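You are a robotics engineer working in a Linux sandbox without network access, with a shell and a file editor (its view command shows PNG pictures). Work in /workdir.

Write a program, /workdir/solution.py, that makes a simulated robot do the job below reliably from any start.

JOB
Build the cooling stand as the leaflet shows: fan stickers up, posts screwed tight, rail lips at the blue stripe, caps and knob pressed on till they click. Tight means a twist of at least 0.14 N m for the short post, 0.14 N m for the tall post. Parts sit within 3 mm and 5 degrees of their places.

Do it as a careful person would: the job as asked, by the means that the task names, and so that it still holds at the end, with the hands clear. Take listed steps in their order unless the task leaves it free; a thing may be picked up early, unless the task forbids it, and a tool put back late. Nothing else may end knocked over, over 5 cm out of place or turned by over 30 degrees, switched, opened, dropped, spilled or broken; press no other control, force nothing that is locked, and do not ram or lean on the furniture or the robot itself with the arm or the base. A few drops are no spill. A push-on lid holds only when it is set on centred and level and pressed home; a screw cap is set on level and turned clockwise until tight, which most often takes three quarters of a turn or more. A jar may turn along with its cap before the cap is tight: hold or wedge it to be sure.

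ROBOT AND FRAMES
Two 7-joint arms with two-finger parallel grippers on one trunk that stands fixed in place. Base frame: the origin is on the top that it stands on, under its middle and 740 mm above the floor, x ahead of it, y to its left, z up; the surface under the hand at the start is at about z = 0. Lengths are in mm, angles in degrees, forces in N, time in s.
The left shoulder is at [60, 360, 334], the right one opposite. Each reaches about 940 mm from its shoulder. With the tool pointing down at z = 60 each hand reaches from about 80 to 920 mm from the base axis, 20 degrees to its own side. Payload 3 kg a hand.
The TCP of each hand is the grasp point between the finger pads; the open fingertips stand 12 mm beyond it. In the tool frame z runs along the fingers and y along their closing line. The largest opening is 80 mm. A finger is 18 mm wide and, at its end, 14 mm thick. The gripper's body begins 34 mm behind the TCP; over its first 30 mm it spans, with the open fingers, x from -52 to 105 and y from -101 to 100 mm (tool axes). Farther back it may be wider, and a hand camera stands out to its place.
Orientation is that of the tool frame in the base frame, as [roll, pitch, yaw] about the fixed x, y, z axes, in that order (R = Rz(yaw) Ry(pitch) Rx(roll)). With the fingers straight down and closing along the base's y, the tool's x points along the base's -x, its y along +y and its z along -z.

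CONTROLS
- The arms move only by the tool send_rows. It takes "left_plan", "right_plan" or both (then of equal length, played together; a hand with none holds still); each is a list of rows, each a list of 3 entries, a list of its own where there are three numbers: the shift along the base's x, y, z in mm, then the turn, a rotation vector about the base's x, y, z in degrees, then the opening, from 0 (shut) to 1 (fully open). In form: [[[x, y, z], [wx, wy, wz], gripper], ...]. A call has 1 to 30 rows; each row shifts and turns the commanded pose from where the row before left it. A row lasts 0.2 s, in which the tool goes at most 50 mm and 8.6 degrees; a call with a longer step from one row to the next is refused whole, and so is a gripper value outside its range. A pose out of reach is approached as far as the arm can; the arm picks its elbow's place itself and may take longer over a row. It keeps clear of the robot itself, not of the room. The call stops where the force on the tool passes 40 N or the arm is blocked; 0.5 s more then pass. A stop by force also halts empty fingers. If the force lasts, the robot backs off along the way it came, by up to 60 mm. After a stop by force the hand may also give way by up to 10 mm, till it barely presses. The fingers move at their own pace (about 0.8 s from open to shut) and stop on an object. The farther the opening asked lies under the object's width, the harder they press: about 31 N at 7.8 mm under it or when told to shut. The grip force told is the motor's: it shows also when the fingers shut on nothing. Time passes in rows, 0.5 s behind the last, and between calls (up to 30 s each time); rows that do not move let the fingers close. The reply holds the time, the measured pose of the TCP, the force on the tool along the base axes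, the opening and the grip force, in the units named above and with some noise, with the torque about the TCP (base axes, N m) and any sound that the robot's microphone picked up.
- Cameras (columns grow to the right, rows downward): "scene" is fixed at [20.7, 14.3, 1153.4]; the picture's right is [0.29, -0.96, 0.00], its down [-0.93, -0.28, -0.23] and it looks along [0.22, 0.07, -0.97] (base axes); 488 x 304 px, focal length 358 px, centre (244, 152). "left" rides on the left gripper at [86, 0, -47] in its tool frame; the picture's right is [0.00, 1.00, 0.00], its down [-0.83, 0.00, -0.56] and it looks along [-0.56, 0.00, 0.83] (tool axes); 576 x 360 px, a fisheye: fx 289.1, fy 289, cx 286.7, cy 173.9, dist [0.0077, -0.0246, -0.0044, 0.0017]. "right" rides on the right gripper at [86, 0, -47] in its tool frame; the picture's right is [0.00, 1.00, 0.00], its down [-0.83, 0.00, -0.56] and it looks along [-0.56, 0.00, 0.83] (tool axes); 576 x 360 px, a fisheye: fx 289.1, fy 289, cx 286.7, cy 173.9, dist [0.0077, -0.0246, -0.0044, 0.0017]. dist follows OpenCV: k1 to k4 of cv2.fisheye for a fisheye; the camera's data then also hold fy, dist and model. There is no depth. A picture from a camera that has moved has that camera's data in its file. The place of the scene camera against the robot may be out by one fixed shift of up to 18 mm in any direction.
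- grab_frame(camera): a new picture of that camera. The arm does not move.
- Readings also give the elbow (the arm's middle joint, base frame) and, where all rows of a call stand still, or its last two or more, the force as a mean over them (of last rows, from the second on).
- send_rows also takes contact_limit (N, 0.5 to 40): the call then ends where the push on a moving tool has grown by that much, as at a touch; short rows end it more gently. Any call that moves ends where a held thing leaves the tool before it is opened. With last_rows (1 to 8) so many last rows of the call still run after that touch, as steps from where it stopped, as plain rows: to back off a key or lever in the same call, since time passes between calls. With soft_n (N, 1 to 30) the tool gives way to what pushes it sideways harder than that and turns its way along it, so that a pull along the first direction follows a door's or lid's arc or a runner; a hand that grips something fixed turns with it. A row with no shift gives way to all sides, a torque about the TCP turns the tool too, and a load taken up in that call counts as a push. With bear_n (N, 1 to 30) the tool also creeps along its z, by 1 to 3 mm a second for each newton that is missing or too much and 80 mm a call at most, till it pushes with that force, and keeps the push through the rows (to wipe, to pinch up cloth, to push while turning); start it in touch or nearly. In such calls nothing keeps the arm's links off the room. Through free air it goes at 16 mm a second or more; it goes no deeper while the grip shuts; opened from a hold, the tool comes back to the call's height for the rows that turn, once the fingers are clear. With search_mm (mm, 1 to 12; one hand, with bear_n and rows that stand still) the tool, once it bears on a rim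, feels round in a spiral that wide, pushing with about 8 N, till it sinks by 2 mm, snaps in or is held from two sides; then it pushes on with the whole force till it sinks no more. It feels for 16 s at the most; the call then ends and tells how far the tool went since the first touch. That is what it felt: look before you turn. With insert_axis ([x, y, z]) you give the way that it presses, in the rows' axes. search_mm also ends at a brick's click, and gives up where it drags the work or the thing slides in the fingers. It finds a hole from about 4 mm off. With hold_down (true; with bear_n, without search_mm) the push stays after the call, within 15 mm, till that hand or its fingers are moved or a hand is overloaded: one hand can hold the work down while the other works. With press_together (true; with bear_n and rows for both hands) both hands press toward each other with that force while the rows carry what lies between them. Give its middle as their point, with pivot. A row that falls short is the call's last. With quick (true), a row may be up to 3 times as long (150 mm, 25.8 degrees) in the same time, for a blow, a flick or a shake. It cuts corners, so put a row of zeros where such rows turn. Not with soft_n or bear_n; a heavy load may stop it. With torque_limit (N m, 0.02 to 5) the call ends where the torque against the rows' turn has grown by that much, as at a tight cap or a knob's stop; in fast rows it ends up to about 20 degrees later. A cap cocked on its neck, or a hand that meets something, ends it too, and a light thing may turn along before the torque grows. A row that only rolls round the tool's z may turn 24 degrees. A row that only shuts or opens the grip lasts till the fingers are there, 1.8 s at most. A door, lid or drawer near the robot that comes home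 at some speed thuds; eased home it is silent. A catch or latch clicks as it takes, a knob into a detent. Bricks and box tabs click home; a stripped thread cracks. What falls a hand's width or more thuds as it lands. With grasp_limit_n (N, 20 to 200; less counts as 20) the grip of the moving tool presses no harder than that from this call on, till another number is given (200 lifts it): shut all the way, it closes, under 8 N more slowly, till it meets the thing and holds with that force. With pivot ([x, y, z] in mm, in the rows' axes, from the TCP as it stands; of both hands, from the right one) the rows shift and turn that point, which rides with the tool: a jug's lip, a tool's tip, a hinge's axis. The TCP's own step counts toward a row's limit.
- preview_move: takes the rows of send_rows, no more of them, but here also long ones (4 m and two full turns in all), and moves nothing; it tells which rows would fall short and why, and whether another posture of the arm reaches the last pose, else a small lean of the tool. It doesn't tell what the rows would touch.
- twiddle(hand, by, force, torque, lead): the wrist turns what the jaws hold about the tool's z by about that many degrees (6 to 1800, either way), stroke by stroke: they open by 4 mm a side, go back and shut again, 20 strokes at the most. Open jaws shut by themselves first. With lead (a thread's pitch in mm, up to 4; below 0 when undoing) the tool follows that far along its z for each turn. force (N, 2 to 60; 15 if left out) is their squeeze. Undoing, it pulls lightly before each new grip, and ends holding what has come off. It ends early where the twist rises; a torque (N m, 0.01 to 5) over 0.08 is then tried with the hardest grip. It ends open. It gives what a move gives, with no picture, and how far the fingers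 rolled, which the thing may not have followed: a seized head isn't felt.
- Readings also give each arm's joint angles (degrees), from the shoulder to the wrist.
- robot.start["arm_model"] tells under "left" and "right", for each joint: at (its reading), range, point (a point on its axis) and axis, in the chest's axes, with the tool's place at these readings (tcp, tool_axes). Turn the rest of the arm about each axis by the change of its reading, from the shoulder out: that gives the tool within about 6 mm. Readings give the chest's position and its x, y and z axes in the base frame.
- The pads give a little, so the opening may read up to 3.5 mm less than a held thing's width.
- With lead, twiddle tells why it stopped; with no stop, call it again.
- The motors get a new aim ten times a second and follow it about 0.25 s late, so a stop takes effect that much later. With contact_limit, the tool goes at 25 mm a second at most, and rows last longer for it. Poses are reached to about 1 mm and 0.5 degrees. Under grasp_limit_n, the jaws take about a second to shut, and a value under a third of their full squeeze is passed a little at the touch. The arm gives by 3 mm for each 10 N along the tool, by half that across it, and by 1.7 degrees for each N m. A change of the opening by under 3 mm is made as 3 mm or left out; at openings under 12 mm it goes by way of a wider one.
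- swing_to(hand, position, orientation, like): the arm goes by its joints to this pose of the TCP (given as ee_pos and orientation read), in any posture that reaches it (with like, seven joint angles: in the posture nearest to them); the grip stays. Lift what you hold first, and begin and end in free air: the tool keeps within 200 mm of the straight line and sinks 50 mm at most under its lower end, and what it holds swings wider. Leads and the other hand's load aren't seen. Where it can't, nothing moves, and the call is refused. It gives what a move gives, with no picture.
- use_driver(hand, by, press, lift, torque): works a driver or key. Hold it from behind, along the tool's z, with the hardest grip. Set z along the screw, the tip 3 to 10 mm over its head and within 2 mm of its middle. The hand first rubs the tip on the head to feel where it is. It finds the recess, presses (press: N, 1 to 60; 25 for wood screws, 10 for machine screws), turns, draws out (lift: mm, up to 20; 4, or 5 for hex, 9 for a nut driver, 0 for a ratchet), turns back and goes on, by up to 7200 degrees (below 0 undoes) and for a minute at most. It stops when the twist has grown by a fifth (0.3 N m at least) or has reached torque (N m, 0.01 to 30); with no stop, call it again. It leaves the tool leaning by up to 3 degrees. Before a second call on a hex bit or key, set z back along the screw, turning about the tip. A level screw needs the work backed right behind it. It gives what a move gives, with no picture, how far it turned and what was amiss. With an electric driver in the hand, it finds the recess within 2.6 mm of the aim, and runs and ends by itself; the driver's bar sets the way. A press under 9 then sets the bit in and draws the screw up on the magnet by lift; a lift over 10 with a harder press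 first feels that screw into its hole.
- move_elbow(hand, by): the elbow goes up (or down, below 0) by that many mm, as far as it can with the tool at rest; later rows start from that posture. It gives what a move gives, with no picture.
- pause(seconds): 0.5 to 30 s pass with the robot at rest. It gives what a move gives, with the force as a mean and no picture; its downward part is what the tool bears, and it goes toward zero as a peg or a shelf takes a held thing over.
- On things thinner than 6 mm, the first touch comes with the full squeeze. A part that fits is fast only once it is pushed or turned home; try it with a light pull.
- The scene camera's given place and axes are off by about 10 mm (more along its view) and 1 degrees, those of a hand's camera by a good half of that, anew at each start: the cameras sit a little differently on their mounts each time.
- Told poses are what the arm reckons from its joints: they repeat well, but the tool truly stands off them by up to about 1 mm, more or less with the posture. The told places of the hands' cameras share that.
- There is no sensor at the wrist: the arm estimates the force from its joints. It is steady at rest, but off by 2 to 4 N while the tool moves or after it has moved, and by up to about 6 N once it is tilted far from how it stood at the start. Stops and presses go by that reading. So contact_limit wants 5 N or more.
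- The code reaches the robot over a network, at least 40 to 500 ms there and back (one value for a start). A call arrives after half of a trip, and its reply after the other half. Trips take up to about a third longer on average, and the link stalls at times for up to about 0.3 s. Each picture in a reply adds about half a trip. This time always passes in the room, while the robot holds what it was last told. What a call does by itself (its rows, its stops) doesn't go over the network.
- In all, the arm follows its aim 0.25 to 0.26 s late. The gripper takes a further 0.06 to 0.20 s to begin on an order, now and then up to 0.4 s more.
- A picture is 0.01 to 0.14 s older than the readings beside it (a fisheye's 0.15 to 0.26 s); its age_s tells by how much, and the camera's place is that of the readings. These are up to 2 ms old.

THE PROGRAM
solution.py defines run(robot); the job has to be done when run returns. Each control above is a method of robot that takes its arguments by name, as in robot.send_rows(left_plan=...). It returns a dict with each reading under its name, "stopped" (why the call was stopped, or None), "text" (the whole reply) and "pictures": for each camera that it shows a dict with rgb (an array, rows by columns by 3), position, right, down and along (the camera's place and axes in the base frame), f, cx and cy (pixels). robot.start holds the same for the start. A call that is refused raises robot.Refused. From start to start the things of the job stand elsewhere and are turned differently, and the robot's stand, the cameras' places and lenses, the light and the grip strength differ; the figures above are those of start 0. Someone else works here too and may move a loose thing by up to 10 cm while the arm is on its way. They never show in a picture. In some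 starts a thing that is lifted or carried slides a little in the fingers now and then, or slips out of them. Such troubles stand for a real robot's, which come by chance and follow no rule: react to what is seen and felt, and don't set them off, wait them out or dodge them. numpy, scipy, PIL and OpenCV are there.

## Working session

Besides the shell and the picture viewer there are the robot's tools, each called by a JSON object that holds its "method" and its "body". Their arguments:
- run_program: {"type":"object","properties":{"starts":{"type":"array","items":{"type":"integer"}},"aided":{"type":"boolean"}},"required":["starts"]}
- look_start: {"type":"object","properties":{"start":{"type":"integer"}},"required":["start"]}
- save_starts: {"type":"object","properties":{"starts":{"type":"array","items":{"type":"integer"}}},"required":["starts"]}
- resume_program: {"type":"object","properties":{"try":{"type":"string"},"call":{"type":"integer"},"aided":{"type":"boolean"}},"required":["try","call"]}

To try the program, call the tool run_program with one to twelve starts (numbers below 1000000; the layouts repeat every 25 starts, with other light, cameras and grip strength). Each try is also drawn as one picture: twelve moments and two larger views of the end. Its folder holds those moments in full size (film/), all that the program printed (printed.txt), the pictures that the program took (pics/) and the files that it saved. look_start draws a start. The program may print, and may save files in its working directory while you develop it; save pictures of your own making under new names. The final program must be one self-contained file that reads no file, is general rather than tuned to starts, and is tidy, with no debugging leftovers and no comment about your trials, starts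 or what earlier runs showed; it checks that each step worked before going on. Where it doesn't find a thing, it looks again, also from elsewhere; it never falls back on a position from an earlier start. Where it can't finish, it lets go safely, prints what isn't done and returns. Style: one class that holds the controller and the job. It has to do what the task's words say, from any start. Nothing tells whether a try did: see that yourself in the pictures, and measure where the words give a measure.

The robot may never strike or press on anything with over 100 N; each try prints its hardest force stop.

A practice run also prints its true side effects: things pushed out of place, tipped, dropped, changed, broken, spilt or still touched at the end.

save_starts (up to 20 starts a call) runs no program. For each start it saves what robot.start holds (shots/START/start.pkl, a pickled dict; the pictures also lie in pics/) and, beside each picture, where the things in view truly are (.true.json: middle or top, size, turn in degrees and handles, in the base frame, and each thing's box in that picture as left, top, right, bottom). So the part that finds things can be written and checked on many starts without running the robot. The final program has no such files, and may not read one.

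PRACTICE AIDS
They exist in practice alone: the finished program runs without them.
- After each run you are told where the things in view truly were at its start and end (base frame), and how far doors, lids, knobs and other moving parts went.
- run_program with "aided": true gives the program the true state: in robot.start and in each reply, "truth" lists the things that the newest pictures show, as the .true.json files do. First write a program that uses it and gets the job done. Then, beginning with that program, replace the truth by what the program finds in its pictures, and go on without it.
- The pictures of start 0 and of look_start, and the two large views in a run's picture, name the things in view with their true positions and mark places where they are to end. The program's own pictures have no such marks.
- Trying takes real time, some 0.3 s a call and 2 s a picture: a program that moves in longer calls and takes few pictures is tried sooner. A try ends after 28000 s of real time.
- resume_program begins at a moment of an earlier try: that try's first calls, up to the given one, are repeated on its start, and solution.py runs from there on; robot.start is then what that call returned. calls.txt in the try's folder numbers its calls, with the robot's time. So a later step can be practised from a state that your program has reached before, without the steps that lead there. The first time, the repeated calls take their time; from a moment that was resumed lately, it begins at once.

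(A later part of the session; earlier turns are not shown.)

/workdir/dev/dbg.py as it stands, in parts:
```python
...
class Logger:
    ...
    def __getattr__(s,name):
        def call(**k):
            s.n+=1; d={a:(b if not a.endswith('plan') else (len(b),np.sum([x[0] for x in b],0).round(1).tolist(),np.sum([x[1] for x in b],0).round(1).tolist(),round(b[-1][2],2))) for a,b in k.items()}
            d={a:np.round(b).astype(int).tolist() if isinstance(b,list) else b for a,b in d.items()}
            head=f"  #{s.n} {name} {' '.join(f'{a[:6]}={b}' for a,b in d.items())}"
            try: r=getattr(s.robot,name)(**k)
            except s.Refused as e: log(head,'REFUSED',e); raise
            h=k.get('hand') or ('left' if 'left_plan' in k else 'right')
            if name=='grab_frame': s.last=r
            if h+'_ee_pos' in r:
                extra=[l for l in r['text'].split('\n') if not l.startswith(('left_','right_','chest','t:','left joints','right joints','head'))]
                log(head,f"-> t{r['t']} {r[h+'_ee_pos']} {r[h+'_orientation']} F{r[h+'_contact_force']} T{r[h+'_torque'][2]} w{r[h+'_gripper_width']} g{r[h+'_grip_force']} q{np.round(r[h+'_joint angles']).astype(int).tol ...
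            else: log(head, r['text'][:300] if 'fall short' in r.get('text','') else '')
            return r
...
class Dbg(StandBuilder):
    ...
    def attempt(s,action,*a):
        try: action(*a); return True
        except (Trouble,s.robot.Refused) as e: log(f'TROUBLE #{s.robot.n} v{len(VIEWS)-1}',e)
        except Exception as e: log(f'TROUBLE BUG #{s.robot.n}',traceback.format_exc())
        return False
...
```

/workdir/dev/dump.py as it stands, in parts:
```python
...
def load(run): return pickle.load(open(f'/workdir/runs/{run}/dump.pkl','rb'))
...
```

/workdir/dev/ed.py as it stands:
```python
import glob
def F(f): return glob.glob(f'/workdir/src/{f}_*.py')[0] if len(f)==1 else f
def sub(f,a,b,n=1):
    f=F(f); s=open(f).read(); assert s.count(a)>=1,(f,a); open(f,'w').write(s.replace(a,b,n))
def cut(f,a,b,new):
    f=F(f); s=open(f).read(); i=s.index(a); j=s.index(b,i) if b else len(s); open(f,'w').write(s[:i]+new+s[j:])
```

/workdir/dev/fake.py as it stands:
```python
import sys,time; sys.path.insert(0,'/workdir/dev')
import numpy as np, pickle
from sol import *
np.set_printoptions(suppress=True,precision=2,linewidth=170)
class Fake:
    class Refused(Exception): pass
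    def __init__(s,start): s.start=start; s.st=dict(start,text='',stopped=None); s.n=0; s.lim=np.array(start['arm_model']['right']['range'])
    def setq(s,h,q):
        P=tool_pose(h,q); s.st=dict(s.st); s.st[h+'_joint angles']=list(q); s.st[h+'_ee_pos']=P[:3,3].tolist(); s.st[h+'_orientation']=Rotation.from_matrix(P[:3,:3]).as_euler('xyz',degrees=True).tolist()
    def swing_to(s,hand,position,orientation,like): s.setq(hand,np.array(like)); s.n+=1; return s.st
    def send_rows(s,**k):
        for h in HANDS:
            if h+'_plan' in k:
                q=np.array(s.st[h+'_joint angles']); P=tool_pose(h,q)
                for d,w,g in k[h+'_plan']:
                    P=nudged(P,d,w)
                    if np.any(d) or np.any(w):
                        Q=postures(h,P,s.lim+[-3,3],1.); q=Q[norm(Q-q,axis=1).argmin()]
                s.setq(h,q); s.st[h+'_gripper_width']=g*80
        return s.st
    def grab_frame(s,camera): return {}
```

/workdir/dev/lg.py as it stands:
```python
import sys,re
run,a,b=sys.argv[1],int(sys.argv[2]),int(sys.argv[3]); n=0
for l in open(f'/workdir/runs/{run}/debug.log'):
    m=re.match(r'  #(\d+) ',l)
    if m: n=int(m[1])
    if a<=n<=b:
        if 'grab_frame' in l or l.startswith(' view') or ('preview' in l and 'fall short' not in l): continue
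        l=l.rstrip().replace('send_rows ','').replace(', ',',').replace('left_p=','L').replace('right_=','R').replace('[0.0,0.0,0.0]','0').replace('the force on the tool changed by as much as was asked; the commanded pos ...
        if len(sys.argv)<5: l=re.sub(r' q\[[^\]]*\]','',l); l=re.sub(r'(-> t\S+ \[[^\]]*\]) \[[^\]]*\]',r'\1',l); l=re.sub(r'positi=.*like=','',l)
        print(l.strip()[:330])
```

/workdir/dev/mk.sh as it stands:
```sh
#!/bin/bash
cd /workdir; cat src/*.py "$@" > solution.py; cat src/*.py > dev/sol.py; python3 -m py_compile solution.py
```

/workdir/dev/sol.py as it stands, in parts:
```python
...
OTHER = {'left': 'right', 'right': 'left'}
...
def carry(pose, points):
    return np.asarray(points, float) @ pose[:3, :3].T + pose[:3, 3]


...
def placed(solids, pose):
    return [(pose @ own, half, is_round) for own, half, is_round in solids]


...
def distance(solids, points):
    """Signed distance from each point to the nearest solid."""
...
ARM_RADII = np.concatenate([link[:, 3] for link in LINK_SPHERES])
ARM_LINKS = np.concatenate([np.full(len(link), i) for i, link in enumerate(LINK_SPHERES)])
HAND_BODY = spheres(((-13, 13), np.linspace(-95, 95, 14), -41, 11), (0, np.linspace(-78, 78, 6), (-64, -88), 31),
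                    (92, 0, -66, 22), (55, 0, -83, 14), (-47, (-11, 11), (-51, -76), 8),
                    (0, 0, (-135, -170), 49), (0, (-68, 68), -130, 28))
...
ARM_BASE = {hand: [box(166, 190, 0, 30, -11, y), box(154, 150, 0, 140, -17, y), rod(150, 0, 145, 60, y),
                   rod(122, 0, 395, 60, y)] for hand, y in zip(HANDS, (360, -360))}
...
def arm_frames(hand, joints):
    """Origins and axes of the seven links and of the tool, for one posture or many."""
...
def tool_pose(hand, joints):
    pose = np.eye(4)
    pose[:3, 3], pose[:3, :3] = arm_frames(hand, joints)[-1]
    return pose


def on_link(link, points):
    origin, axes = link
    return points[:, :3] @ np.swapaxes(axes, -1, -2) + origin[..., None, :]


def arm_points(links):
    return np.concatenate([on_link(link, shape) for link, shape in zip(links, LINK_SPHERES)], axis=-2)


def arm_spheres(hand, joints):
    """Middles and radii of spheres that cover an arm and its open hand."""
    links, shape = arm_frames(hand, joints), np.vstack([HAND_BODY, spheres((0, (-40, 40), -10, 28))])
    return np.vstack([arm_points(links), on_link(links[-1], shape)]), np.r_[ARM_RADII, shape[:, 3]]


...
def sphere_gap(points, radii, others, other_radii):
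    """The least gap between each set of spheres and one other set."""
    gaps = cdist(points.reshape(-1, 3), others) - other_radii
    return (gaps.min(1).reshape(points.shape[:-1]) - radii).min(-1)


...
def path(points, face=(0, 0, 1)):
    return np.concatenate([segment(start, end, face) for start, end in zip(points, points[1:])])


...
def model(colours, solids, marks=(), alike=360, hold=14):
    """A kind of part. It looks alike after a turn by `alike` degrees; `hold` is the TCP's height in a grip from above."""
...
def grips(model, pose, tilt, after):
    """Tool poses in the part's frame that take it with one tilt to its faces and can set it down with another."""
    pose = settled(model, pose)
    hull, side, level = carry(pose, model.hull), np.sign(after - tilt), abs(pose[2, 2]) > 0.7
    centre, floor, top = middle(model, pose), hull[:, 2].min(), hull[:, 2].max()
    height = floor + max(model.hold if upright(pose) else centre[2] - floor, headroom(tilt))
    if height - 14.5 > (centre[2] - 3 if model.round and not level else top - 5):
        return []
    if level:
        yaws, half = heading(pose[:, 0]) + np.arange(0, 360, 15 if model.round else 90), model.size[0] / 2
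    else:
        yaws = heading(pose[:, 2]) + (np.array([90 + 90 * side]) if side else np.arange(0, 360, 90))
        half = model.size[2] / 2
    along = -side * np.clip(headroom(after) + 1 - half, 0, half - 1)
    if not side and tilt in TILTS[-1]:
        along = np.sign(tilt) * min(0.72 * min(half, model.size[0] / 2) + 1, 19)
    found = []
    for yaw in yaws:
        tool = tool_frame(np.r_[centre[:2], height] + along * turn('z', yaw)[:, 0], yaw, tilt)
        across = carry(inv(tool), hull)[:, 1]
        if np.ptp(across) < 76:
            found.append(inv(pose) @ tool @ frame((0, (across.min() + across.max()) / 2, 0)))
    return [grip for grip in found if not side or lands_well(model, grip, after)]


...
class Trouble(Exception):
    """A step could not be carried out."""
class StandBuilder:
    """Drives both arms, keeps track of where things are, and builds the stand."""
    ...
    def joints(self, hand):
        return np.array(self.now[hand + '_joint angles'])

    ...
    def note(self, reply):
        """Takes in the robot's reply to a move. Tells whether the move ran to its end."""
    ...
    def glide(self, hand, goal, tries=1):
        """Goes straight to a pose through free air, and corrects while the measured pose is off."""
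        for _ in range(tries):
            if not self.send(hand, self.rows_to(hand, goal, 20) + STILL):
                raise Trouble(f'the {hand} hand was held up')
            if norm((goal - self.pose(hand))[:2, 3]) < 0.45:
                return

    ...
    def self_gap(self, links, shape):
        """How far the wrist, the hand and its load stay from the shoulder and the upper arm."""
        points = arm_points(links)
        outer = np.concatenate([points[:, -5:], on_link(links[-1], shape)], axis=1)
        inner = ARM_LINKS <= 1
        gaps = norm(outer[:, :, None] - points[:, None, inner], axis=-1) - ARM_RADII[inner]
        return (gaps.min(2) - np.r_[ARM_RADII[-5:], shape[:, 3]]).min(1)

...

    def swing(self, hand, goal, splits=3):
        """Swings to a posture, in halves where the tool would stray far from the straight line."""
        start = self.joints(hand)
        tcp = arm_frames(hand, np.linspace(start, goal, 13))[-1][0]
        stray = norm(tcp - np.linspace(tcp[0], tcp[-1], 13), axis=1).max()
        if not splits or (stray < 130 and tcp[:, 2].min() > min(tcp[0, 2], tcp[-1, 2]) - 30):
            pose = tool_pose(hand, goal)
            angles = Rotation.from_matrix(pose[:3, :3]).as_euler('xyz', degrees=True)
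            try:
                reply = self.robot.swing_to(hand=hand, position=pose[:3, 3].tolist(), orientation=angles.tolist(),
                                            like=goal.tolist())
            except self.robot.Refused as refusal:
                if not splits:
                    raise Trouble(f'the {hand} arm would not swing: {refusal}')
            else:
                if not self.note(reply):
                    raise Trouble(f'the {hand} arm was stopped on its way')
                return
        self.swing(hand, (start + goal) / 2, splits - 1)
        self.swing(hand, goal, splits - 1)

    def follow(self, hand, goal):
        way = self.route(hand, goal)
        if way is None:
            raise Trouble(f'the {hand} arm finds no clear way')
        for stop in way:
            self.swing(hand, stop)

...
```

```bash
cd /workdir && cat > dev/t38.py <<'E'
from dump import *
from fake import Fake
rows=pickle.load(open('/workdir/dev/swings.pkl','rb'))
D=load('020_start5'); b=StandBuilder(Fake(D['start']))
F=[];Y=[];R=[]
for r in rows:
    s,n,h,a,g,o,ref,got=r
    J=np.linspace(a,g,21); L=arm_frames(h,J); tcp=L[-1][0]; pts=arm_points(L); hp=on_link(L[-1],HAND_BODY)
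    P=np.concatenate([pts,hp],1); Rr=np.r_[ARM_RADII,HAND_BODY[:,3]]
    if b.self_gap(L,HAND_BODY).min()<36 or (distance(ARM_BASE[OTHER[h]],P)-Rr).min()<70 or sphere_gap(P,Rr,*arm_spheres(OTHER[h],o)).min()<20: continue
    bad=ref or np.abs(got-g).max()>45
    f={}
    for nm,p in (('tcp',tcp),('elbow',L[3][0]),('wrist',L[5][0]),('flange',L[6][0])):
        d=p[-1]-p[0]; t=np.clip((p-p[0])@d/(d@d+1e-9),0,1); f[nm+'stray']=norm(p-p[0]-t[:,None]*d,axis=1).max()
        for k,ax in enumerate('xyz'):
            v=p[:,k]*(-1 if k==1 and h=='left' else 1); f[nm+ax+'over']=v.max()-max(v[0],v[-1]); f[nm+ax+'under']=min(v[0],v[-1])-v.min(); f[nm+ax+'d']=v[-1]-v[0]; f[nm+ax+'-d']=v[0]-v[-1]
        f[nm+'len']=norm(d)
    for k in range(7): f[f'dq{k+1}']=g[k]-a[k]; f[f'-dq{k+1}']=a[k]-g[k]; f[f'adq{k+1}']=abs(a[k]-g[k])
    F.append(f);Y.append(bad);R.append(r)
Y=np.array(Y); print(len(Y),Y.sum())
hi=np.array([r[4][5]==90 for r in R])
for m,name in ((hi,'parked'),(~hi,'other')):
  res=[]
  for k in F[0]:
    v=np.array([f[k] for f in F])[m]; y=Y[m]
    e=min(((v>t)!=y).sum()*1000+0*t for t in np.unique(v.round())); t=min(np.unique(v.round()),key=lambda t:((v>t)!=y).sum()); res.append((e//1000,k,t))
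  print(name,m.sum(),Y[m].sum(),sorted(res)[:5])
for r,y,m in zip(R,Y,hi):
    if y and not m: print(r[0],r[1],r[2][0],r[3].astype(int).tolist(),r[4].astype(int).tolist(),tool_pose(r[2],r[4])[:3,3].round())
E
python3 dev/t38.py | cut -c1-200 | head -40
```

```text
1459 119
parked 183 89 [(np.float64(2.0), 'elbowz-d', np.float64(60.0)), (np.float64(16.0), '-dq2', np.float64(21.0)), (np.float64(16.0), 'adq2', np.float64(21.0)), (np.float64(20.0), 'flangelen', np.float64(2
other 1276 30 [(np.float64(28.0), 'dq5', np.float64(124.0)), (np.float64(29.0), 'elbowzunder', np.float64(3.0)), (np.float64(29.0), 'wristzunder', np.float64(18.0)), (np.float64(30.0), '-dq1', np.floa
10 103 l [2, 14, -44, 155, -147, -18, -19] [30, 8, -22, 158, -73, -1, -27] [422. 232.  89.]
10 1036 r [33, 10, -46, 157, 145, 19, -151] [-4, -4, 17, 165, 53, 47, 10] [ 315. -231.  104.]
12 77 l [-27, 12, 27, 149, 72, -2, -105] [-2, 20, 53, 145, 144, -27, -97] [284. 158.  96.]
12 122 l [35, 16, -43, 161, -148, -26, -21] [72, -6, -53, 156, -40, 31, 114] [435. 234. 143.]
12 123 l [35, 16, -43, 161, -148, -26, -21] [53, 5, -48, 158, -94, 3, 46] [417. 266. 101.]
12 307 l [64, 3, -43, 152, 39, 59, -158] [-31, 9, 74, 157, 158, -22, -205] [243. 226. 108.]
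12 414 r [95, 20, -45, 148, -141, -23, 15] [63, 20, 10, 125, -6, 36, 16] [222. 175. 130.]
12 415 r [95, 20, -45, 148, -141, -23, 15] [79, 20, -18, 136, -73, 7, 15] [276. 120.  99.]
12 446 r [67, 22, -40, 142, -144, -24, -49] [67, 18, 8, 135, -6, 27, -56] [188. 137.  99.]
12 447 r [67, 22, -40, 142, -144, -24, -49] [67, 20, -16, 139, -75, 1, -53] [321.  68.  87.]
12 478 r [57, 19, -46, 149, -141, -22, -84] [58, 19, -13, 139, -76, 6, -81] [375.  29.  87.]
12 636 r [53, 27, 9, 124, -18, 78, -7] [31, 13, 19, 137, 10, 69, -166] [259. -60. 124.]
12 1080 r [0, 15, 1, 147, 46, 61, 16] [21, 11, 20, 140, 25, 64, -155] [289. -63. 128.]
12 1509 l [-62, -7, 54, 157, -70, -5, -74] [-85, -20, 86, 159, -137, -30, -16] [287. 303. 122.]
18 124 l [-49, 12, 43, 158, 149, -16, -1] [-3, 10, 28, 154, 72, 3, -15] [453. 239.  91.]
18 736 r [-17, 17, 1, 144, 36, 64, 15] [4, 4, -18, 159, 61, 48, -158] [ 381. -360.   91.]
2 156 l [-75, -25, 88, 162, 55, 31, -38] [-50, 14, 69, 156, 144, -23, -128] [301. 325.  99.]
2 158 l [-60, -4, 76, 159, 100, 3, -84] [-50, 14, 69, 156, 144, -23, -128] [301. 325.  99.]
2 186 l [-32, 2, -1, 164, 0, 14, 55] [-61, 22, 82, 156, 132, -30, 41] [312. 324. 110.]
2 188 l [-49, 12, 42, 161, 62, -8, 51] [-61, 22, 82, 156, 132, -30, 41] [312. 324. 110.]
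2 690 r [53, 13, 17, 153, -81, 55, -18] [32, 16, 20, 133, 10, 70, -163] [259. -34. 123.]
2 863 l [15, -10, 1, 107, 0, 70, -12] [-15, -51, 0, 112, 0, 94, 0] [320. 430. 705.]
2 994 r [-11, 10, 13, 157, 95, 46, 16] [-23, 12, 26, 148, 41, 49, -152] [ 416. -257.   92.]
5 209 l [-3, 10, -47, 161, -150, -14, -18] [30, 4, -23, 164, -75, 1, -19] [379. 245.  85.]
5 630 r [78, 20, -33, 137, -64, 45, -38] [116, 36, -74, 138, -142, -5, -162] [413. -91. 126.]
5 1078 r [-13, 15, 3, 148, 54, 58, 19] [5, 7, 16, 153, 36, 53, -159] [ 325. -180.   95.]
7 102 l [-105, 6, 47, 165, 155, -12, 49] [-39, 1, 32, 168, 81, 1, 43] [344. 476.  85.]
7 175 l [-13, 9, -38, 160, -156, -14, -44] [18, 5, -19, 161, -78, 2, -42] [412. 294.  89.]
7 374 r [92, 20, -48, 148, -139, -23, 82] [66, 10, 0, 138, 0, 32, 51] [262.  95. 142.]
7 375 r [92, 20, -48, 148, -139, -23, 82] [79, 15, -24, 143, -69, 5, 66] [302.  68. 109.]
```

```bash
cd /workdir && cat > dev/t39.py <<'E'
from dump import *
rows=pickle.load(open('/workdir/dev/swings.pkl','rb'))
O=[]
for s,n,h,a,g,o,ref,got in rows:
    L=arm_frames(h,np.array([a,g])); e=L[3][0][:,2]; t=L[-1][0][:,2]; w=L[5][0][:,2]
    if e[0]-e[1]>50: O.append((round(e[1]-t[1]),round(e[0]-e[1]),round(e[1]),round(e[1]-w[1]),int(ref or np.abs(got-g).max()>45)))
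O.sort(); import collections
print([o for o in O if o[4]==0 and o[1]>62][:25]); print(sorted({o for o in O if o[4]==1})[-25:]); print(sorted(o[1] for o in O if o[4]==1 and o[0]<0)[:8])
E
python3 dev/t39.py; python3 dev/lg.py 020_start12 1513 1530 q | cut -c1-260
```

```text
[(-246, 84, 542, -330, 0), (-231, 140, 427, -357, 0), (242, 66, 382, 39, 0), (254, 191, 398, 47, 0), (262, 108, 468, 80, 0), (262, 182, 468, 80, 0), (262, 182, 468, 80, 0), (263, 63, 563, 71, 0), (266, 63, 411, 59, 0), (266, 63, 411, 59, 0), (266, 63, 411, 59, 0), (266, 63, 411, 59, 0), (266, 63, 411, 59, 0), (266, 63, 411, 59, 0), (266, 63, 411, 59, 0), (266, 63, 411, 59, 0), (266, 63, 411, 59, 0), (266, 64, 411, 59, 0), (266, 64, 411, 59, 0), (267, 179, 471, 83, 0), (267, 179, 471, 83, 0), (268, 104, 346, 82, 0), (269, 184, 466, 85, 0), (270, 184, 466, 85, 0), (270, 184, 466, 85, 0)]
[(-87, 71, 583, -237, 1), (-87, 72, 583, -237, 1), (-87, 73, 583, -237, 1), (-87, 74, 583, -237, 1), (-87, 75, 583, -237, 1), (-87, 76, 583, -237, 1), (-87, 77, 583, -237, 1), (-87, 78, 583, -237, 1), (321, 64, 410, 114, 1), (321, 123, 410, 114, 1), (321, 211, 410, 114, 1), (334, 64, 421, 127, 1), (334, 121, 421, 127, 1), (334, 205, 421, 127, 1), (335, 77, 409, 153, 1), (335, 142, 409, 153, 1), (335, 232, 409, 153, 1), (342, 75, 418, 136, 1), (342, 142, 418, 136, 1), (342, 235, 418, 136, 1), (353, 91, 472, 146, 1), (353, 154, 472, 146, 1), (492, 54, 567, 286, 1), (492, 86, 567, 286, 1), (519, 53, 601, 337, 1)]
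[61, 61, 61, 63, 63, 63, 63, 64]
#1514 L(1,0,0,0.0) -> t2466.1 [207.7,221.2,119.2] [179.8,-0.2,1.1] F[-0.7,1,-0.6] T0.12 w23.2 g44.8 q[-44,-18,73,165,-138,-26,-10]
fit find_in_hand lipped rail v140 x[-0.1 -0.2  0.3  0.1 -0.2  0. ] d[0.3 0.1 0.4] share 0.84 n62 fill 0.99
fit find_seat plate v140 x[-0.6 -0.1  0.1 -0.   0.   0.1] d[1.3 0.8 0.6] share 0.99 n151 fill 1.00
#1516 L(2,[-1.3,-0.4,0.7],[0.1,0,0.2],0.0) -> t2467.4 [206.2,220.6,119.7] [-179.9,0,1.5] F[-1,1.6,-1.5] T0.05 w23.2 g45.4 q[-44,-19,73,165,-138,-27,-9]
#1517 L(8,[0.2,0.2,-27.3],[-0.2,-0.2,-0.2],0.0) contac=10 -> t2469.7 [206,220.8,92.7] [-179.9,-0.1,1.5] F[-1.5,0.5,-1.6] T0.09 w23.2 g45.2 q[-61,-14,90,165,-135,-20,-13]
#1518 L(2,[0.4,0,-0.8],[-0.2,-0.1,-0.2],0.0) -> t2470.8 [207.1,221.3,91.6] [179.6,-0.2,1] F[-1.6,1.4,-0.7] T0.11 w23.2 g45.2 q[-62,-13,90,166,-135,-19,-14]
#1519 L(2,[-0.7,-0.5,0.3],[0.3,0,0.3],0.0) -> t2471.9 [205.7,220.8,91.4] [-179.9,0,1] F[-0.5,1.9,-0.5] T0.02 w23.2 g44.9 q[-62,-14,91,166,-134,-20,-14]
#1520 L(2,[0.7,0,0.5],[-0.2,-0.2,0.3],0.0) -> t2473.0 [206.2,220.2,92.2] [179.6,-0.2,1.6] F[-0.7,1.5,-2] T0.07 w23.2 g44.8 q[-61,-14,90,166,-135,-20,-14]
#1521 L(11,[0.2,0.6,-12.3],[0.3,0,-0.3],0.0) contac=10 -> t2475.2 [206.9,221.5,85] [179.9,-0.3,1.1] F[-1.7,0.7,-2.2] T0.07 w23.2 g44.9 q[-68,-13,96,166,-132,-18,-17] stops so far: 1 | stopped in row 8 (left hand): the arm was blocked (arm near the robot's body
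#1522 L(6,[-0.5,-0.7,-5.1],[0,0.1,0.2],0.0) contac=10 -> t2477.1 [206.2,221.5,80.9] [-180,-0.2,1] F[-1.3,0.8,-1.3] T0.1 w23.2 g45.0 q[-73,-12,101,166,-133,-17,-16] stops so far: 1
#1523 L(1,0,0,0.43) -> t2478.1 [206.2,221.4,80.8] [179.9,-0.2,1] F[-1.4,0.5,-0.9] T0.12 w34.3 g0.1 q[-73,-12,101,166,-133,-17,-16] stops so far: 1
#1524 L(4,[0,0.1,38.3],0,0.43) -> t2479.6 [206.8,221.1,118.1] [179.9,-0.2,1.1] F[-0.9,-0.2,-1.9] T03 w34.3 g0.1 q[-41,-14,73,164,-145,-24,0] stops so far: 1
#1525 L(1,0,0,0.43) -> t2480.5 [206.8,221,118.1] [-180,-0.2,1] F[-1,0,-1.7] T03 w34.3 g0.1 q[-42,-14,73,164,-145,-24,-1] stops so far: 1
fit find_seat plate v141 x[ 1.   0.3  0.4 -0.  -0.   0.1] d[0.6 0.1 0.2] share 1.00 n379 fill 1.00
fit check_seat lipped rail v141 x[-0.3  0.  -0.4  0.2  0.1 -0.3] d[0.2 0.1 0.3] share 0.99 n173 fill 1.00
MOVE #1526 plain rail at [ 515. -156.    7.] r cost 2 tilts (0,0) seat [ 0. 72. 90.]
#1527 R(1,0,0,0.43) -> t2481.9 [328.7,-359.8,669.7] [-179.9,25,179.9] F[-0.2,1.2,-0.4] T0.07 w34.7 g0.1 q[0,-55,0,120,0,90,0] stops so far: 1
#1528 swing_to hand=left positi=[539,227,400] orient=[116,-17,109] like=[-17,-30,36,147,-73,29,0] -> t2484.8 [539.3,226.6,399.8] [116.6,-16.5,108.9] F[-0.2,-0.3,0] T0.17 w34.3 g0.0 q[-16,-29,36,147,-73,30,0] stops so far: 1
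#1529 swing_to hand=left positi=[398,312,548] orient=[180,12,172] like=[8,-45,0,130,0,82,0] -> t2487.3 [397.4,312.1,548.6] [179.8,12.6,171.5] F[0.6,1.2,0.8] T0.02 w34.3 g0.1 q[8,-45,0,130,0,82,-1] stops so far: 1
#1530 swing_to hand=left positi=[320,430,669] orient=[-180,25,-165] like=[-15,-55,0,120,0,90,0] -> t2489.0 [319.8,430,669.4] [-179.8,25.1,-164.8] F[-1.9,0.5,-0.1] T0.0 w34.3 g0.0 q[-14,-55,0,120,0,90,0] stops so far: 1
```

```bash
cd /workdir
python3 - <<'E'
import sys; sys.path.insert(0,'dev')
from ed import *
cut('d','    def swing(self, hand, goal, splits=3):','    def follow(', '''    def swing(self, hand, goal, splits=3):
        """Swings to a posture; in halves where the tool would stray, or where the robot would choose another posture."""
        start, pose = self.joints(hand), tool_pose(hand, goal)
        links = arm_frames(hand, np.linspace(start, goal, 13))
        elbow, wrist, tcp = links[3][0], links[5][0], links[-1][0]
        stray = norm(tcp - np.linspace(tcp[0], tcp[-1], 13), axis=1).max()
        sinks = tcp[:, 2].min() < min(tcp[0, 2], tcp[-1, 2]) - 30 or elbow[-1, 2] < min(elbow[0, 2] - 40, wrist[-1, 2] + 30)
        if not splits or (stray < 130 and not sinks):
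            angles = Rotation.from_matrix(pose[:3, :3]).as_euler('xyz', degrees=True)
            try:
                reply = self.robot.swing_to(hand=hand, position=pose[:3, 3].tolist(), orientation=angles.tolist(),
                                            like=goal.tolist())
            except self.robot.Refused:
                if not splits:
                    return self.glide(hand, pose)
            else:
                if not self.note(reply) or norm(arm_frames(hand, self.joints(hand))[3][0] - elbow[-1]) > 70:
                    raise Trouble(f'the {hand} arm did not reach its posture')
                return
        self.swing(hand, (start + goal) / 2, splits - 1)
        self.swing(hand, goal, splits - 1)

''')
sub('dev/dbg.py',"extra=[l for l in r['text'].split('\\n') if not l.startswith(('left_',","extra=[l for l in r['text'].split('\\n') if not l.startswith(('stops so far','hardest press','left_',")
E
cat > dev/t40.py <<'E'
from dump import *
rows=pickle.load(open('/workdir/dev/swings.pkl','rb'))
seen=set()
for s,n,h,a,g,o,ref,got in rows:
    L=arm_frames(h,g[None]); pts=arm_points(L)[0]
    outer=np.vstack([pts[-5:],on_link(L[-1],HAND_BODY)[0]]); ro=np.r_[ARM_RADII[-5:],HAND_BODY[:,3]]
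    inner=np.flatnonzero(ARM_LINKS<=1); G=cdist(outer,pts[inner])-ro[:,None]-ARM_RADII[inner]
    i,j=np.unravel_index(G.argmin(),G.shape); key=(int(i),int(j),round(G.min()/2),ref)
    if G.min()<42 and key not in seen: seen.add(key); print(round(G.min()),'REF' if ref else 'ok',i,j,(HAND_BODY[i-5] if i>=5 else ''),g.astype(int).tolist(),None if got is None else np.abs(got-g).max())
E
python3 dev/t40.py | sort -n; cat dev/plan.py
```

```text
10 REF 54 0 [   0.   68. -130.   28.] [42, -15, -62, 161, 152, -30, -44] None
11 ok 4 0  [85, -33, -53, 171, 117, -7, -156] 4.0
15 ok 4 3  [-44, -17, 73, 165, -140, -26, -7] 3.0
16 ok 4 0  [80, -17, -49, 170, 123, 8, -160] 7.0
19 ok 3 3  [-85, -16, 41, 166, -157, -28, -176] 3.0
20 ok 54 3 [   0.   68. -130.   28.] [-103, -16, 60, 161, -152, -30, -149] 4.0
21 ok 4 3  [-55, -18, 75, 164, -139, -26, 72] 4.0
22 REF 1 3  [-42, 38, 88, 163, -72, 40, -177] None
22 ok 53 3 [   0.  -68. -130.   28.] [-91, -12, 26, 165, -157, -25, 93] 2.0
23 REF 1 3  [-40, 49, 93, 163, -73, 52, -166] None
28 REF 1 3  [-41, 38, 87, 162, -71, 41, -179] None
29 REF 1 3  [-39, 49, 94, 162, -72, 52, -167] None
30 REF 3 3  [-25, 17, 107, 161, 145, -29, 25] None
30 ok 1 3  [-39, 49, 94, 162, -71, 53, -178] 1.0
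30 ok 3 3  [-25, 17, 107, 161, 145, -29, 25] 3.0
31 ok 53 3 [   0.  -68. -130.   28.] [-125, -13, 67, 158, -155, -30, 29] 2.0
31 ok 54 0 [   0.   68. -130.   28.] [45, -13, -67, 158, 155, -30, -29] 2.0
31 ok 54 3 [   0.   68. -130.   28.] [-118, -11, 77, 155, -157, -30, -91] 1.0
33 REF 1 3  [-44, 38, 86, 161, -71, 40, -103] None
33 ok 1 3  [-41, 38, 86, 161, -71, 41, -172] 1.0
33 ok 1 3  [-41, 39, 87, 161, -71, 41, -168] 1.0
33 ok 53 3 [   0.  -68. -130.   28.] [-128, -13, 67, 158, -155, -30, 27] 2.0
36 ok 1 3  [-38, 49, 94, 161, -70, 53, -167] 1.0
38 ok 1 3  [-28, 39, 85, 160, -71, 42, -168] 1.0
39 ok 53 3 [   0.  -68. -130.   28.] [-135, -10, 78, 154, -160, -30, 36] 2.0
40 ok 4 3  [4, 11, 76, 160, 149, -20, 21] 1.0
from fake import *
NAMES={'small fan':'fan','fan guard':'guard','pin cap':'cap','speed knob':'knob'}
L=pickle.load(open('/workdir/dev/layouts.pkl','rb'))
def builder(n):
    b=StandBuilder(Fake(pickle.load(open(f'/workdir/shots/{n}/start.pkl','rb')))); b.stances={}; b.edges=(-580,580) if min(t["centre"][1] for t in L[n])>-540 else (-780,580)
    for t in L[n]:
        k=NAMES.get(t['name'],t['name'])
        if k=='leaflet': b.leaflet=frame(t['centre'][:2]+[0],t['yaw'])@frame((0,-96,0))
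        elif k=='cooler plate': b.plate=frame(t['centre'][:2]+[0],t['yaw'])
        elif k in MODELS:
            P=frame(t['centre'][:2]+[t['foot_top_z'][0]+.3],t['yaw'])
            if t['tilt']==90: P=frame(t['centre'][:2]+[12.8],t['yaw'],90)@frame((0,0,-t['size'][2]/2))
            b.parts.append(Record(kind=k,model=MODELS[k],pose=P,grasp=None,seated=False))
    if b.leaflet is None: b.leaflet=frame((650,60,0),-90)
    return b
```

```bash
cd /workdir && python3 - <<'E'
import sys; sys.path.insert(0,'dev')
from ed import *
sub('d',"return (gaps.min(2) - np.r_[ARM_RADII[-5:], shape[:, 3]]).min(1)","return (gaps.min(2) - np.r_[ARM_RADII[-5:] + (22, 22, 0, 0, 0), shape[:, 3]]).min(1) - 8")
sub('b',"""        if np.ptp(across) < 76:
""","""        if np.ptp(across) < 76 and (distance(placed(model.solids, pose), carry(tool, HAND_BODY[:, :3]))
                                    > HAND_BODY[:, 3] + 2).all():
""")
E
cat > dev/exp_survey.py <<'E'
class Surveyor(Dbg):
    def build(s):
        for k in range(3):
            s.attempt(s.survey)
            if len(s.parts)==19: break
BUILDER=Surveyor
E
bash dev/mk.sh dev/dbg.py dev/exp_survey.py
```

```text
(no output)
```

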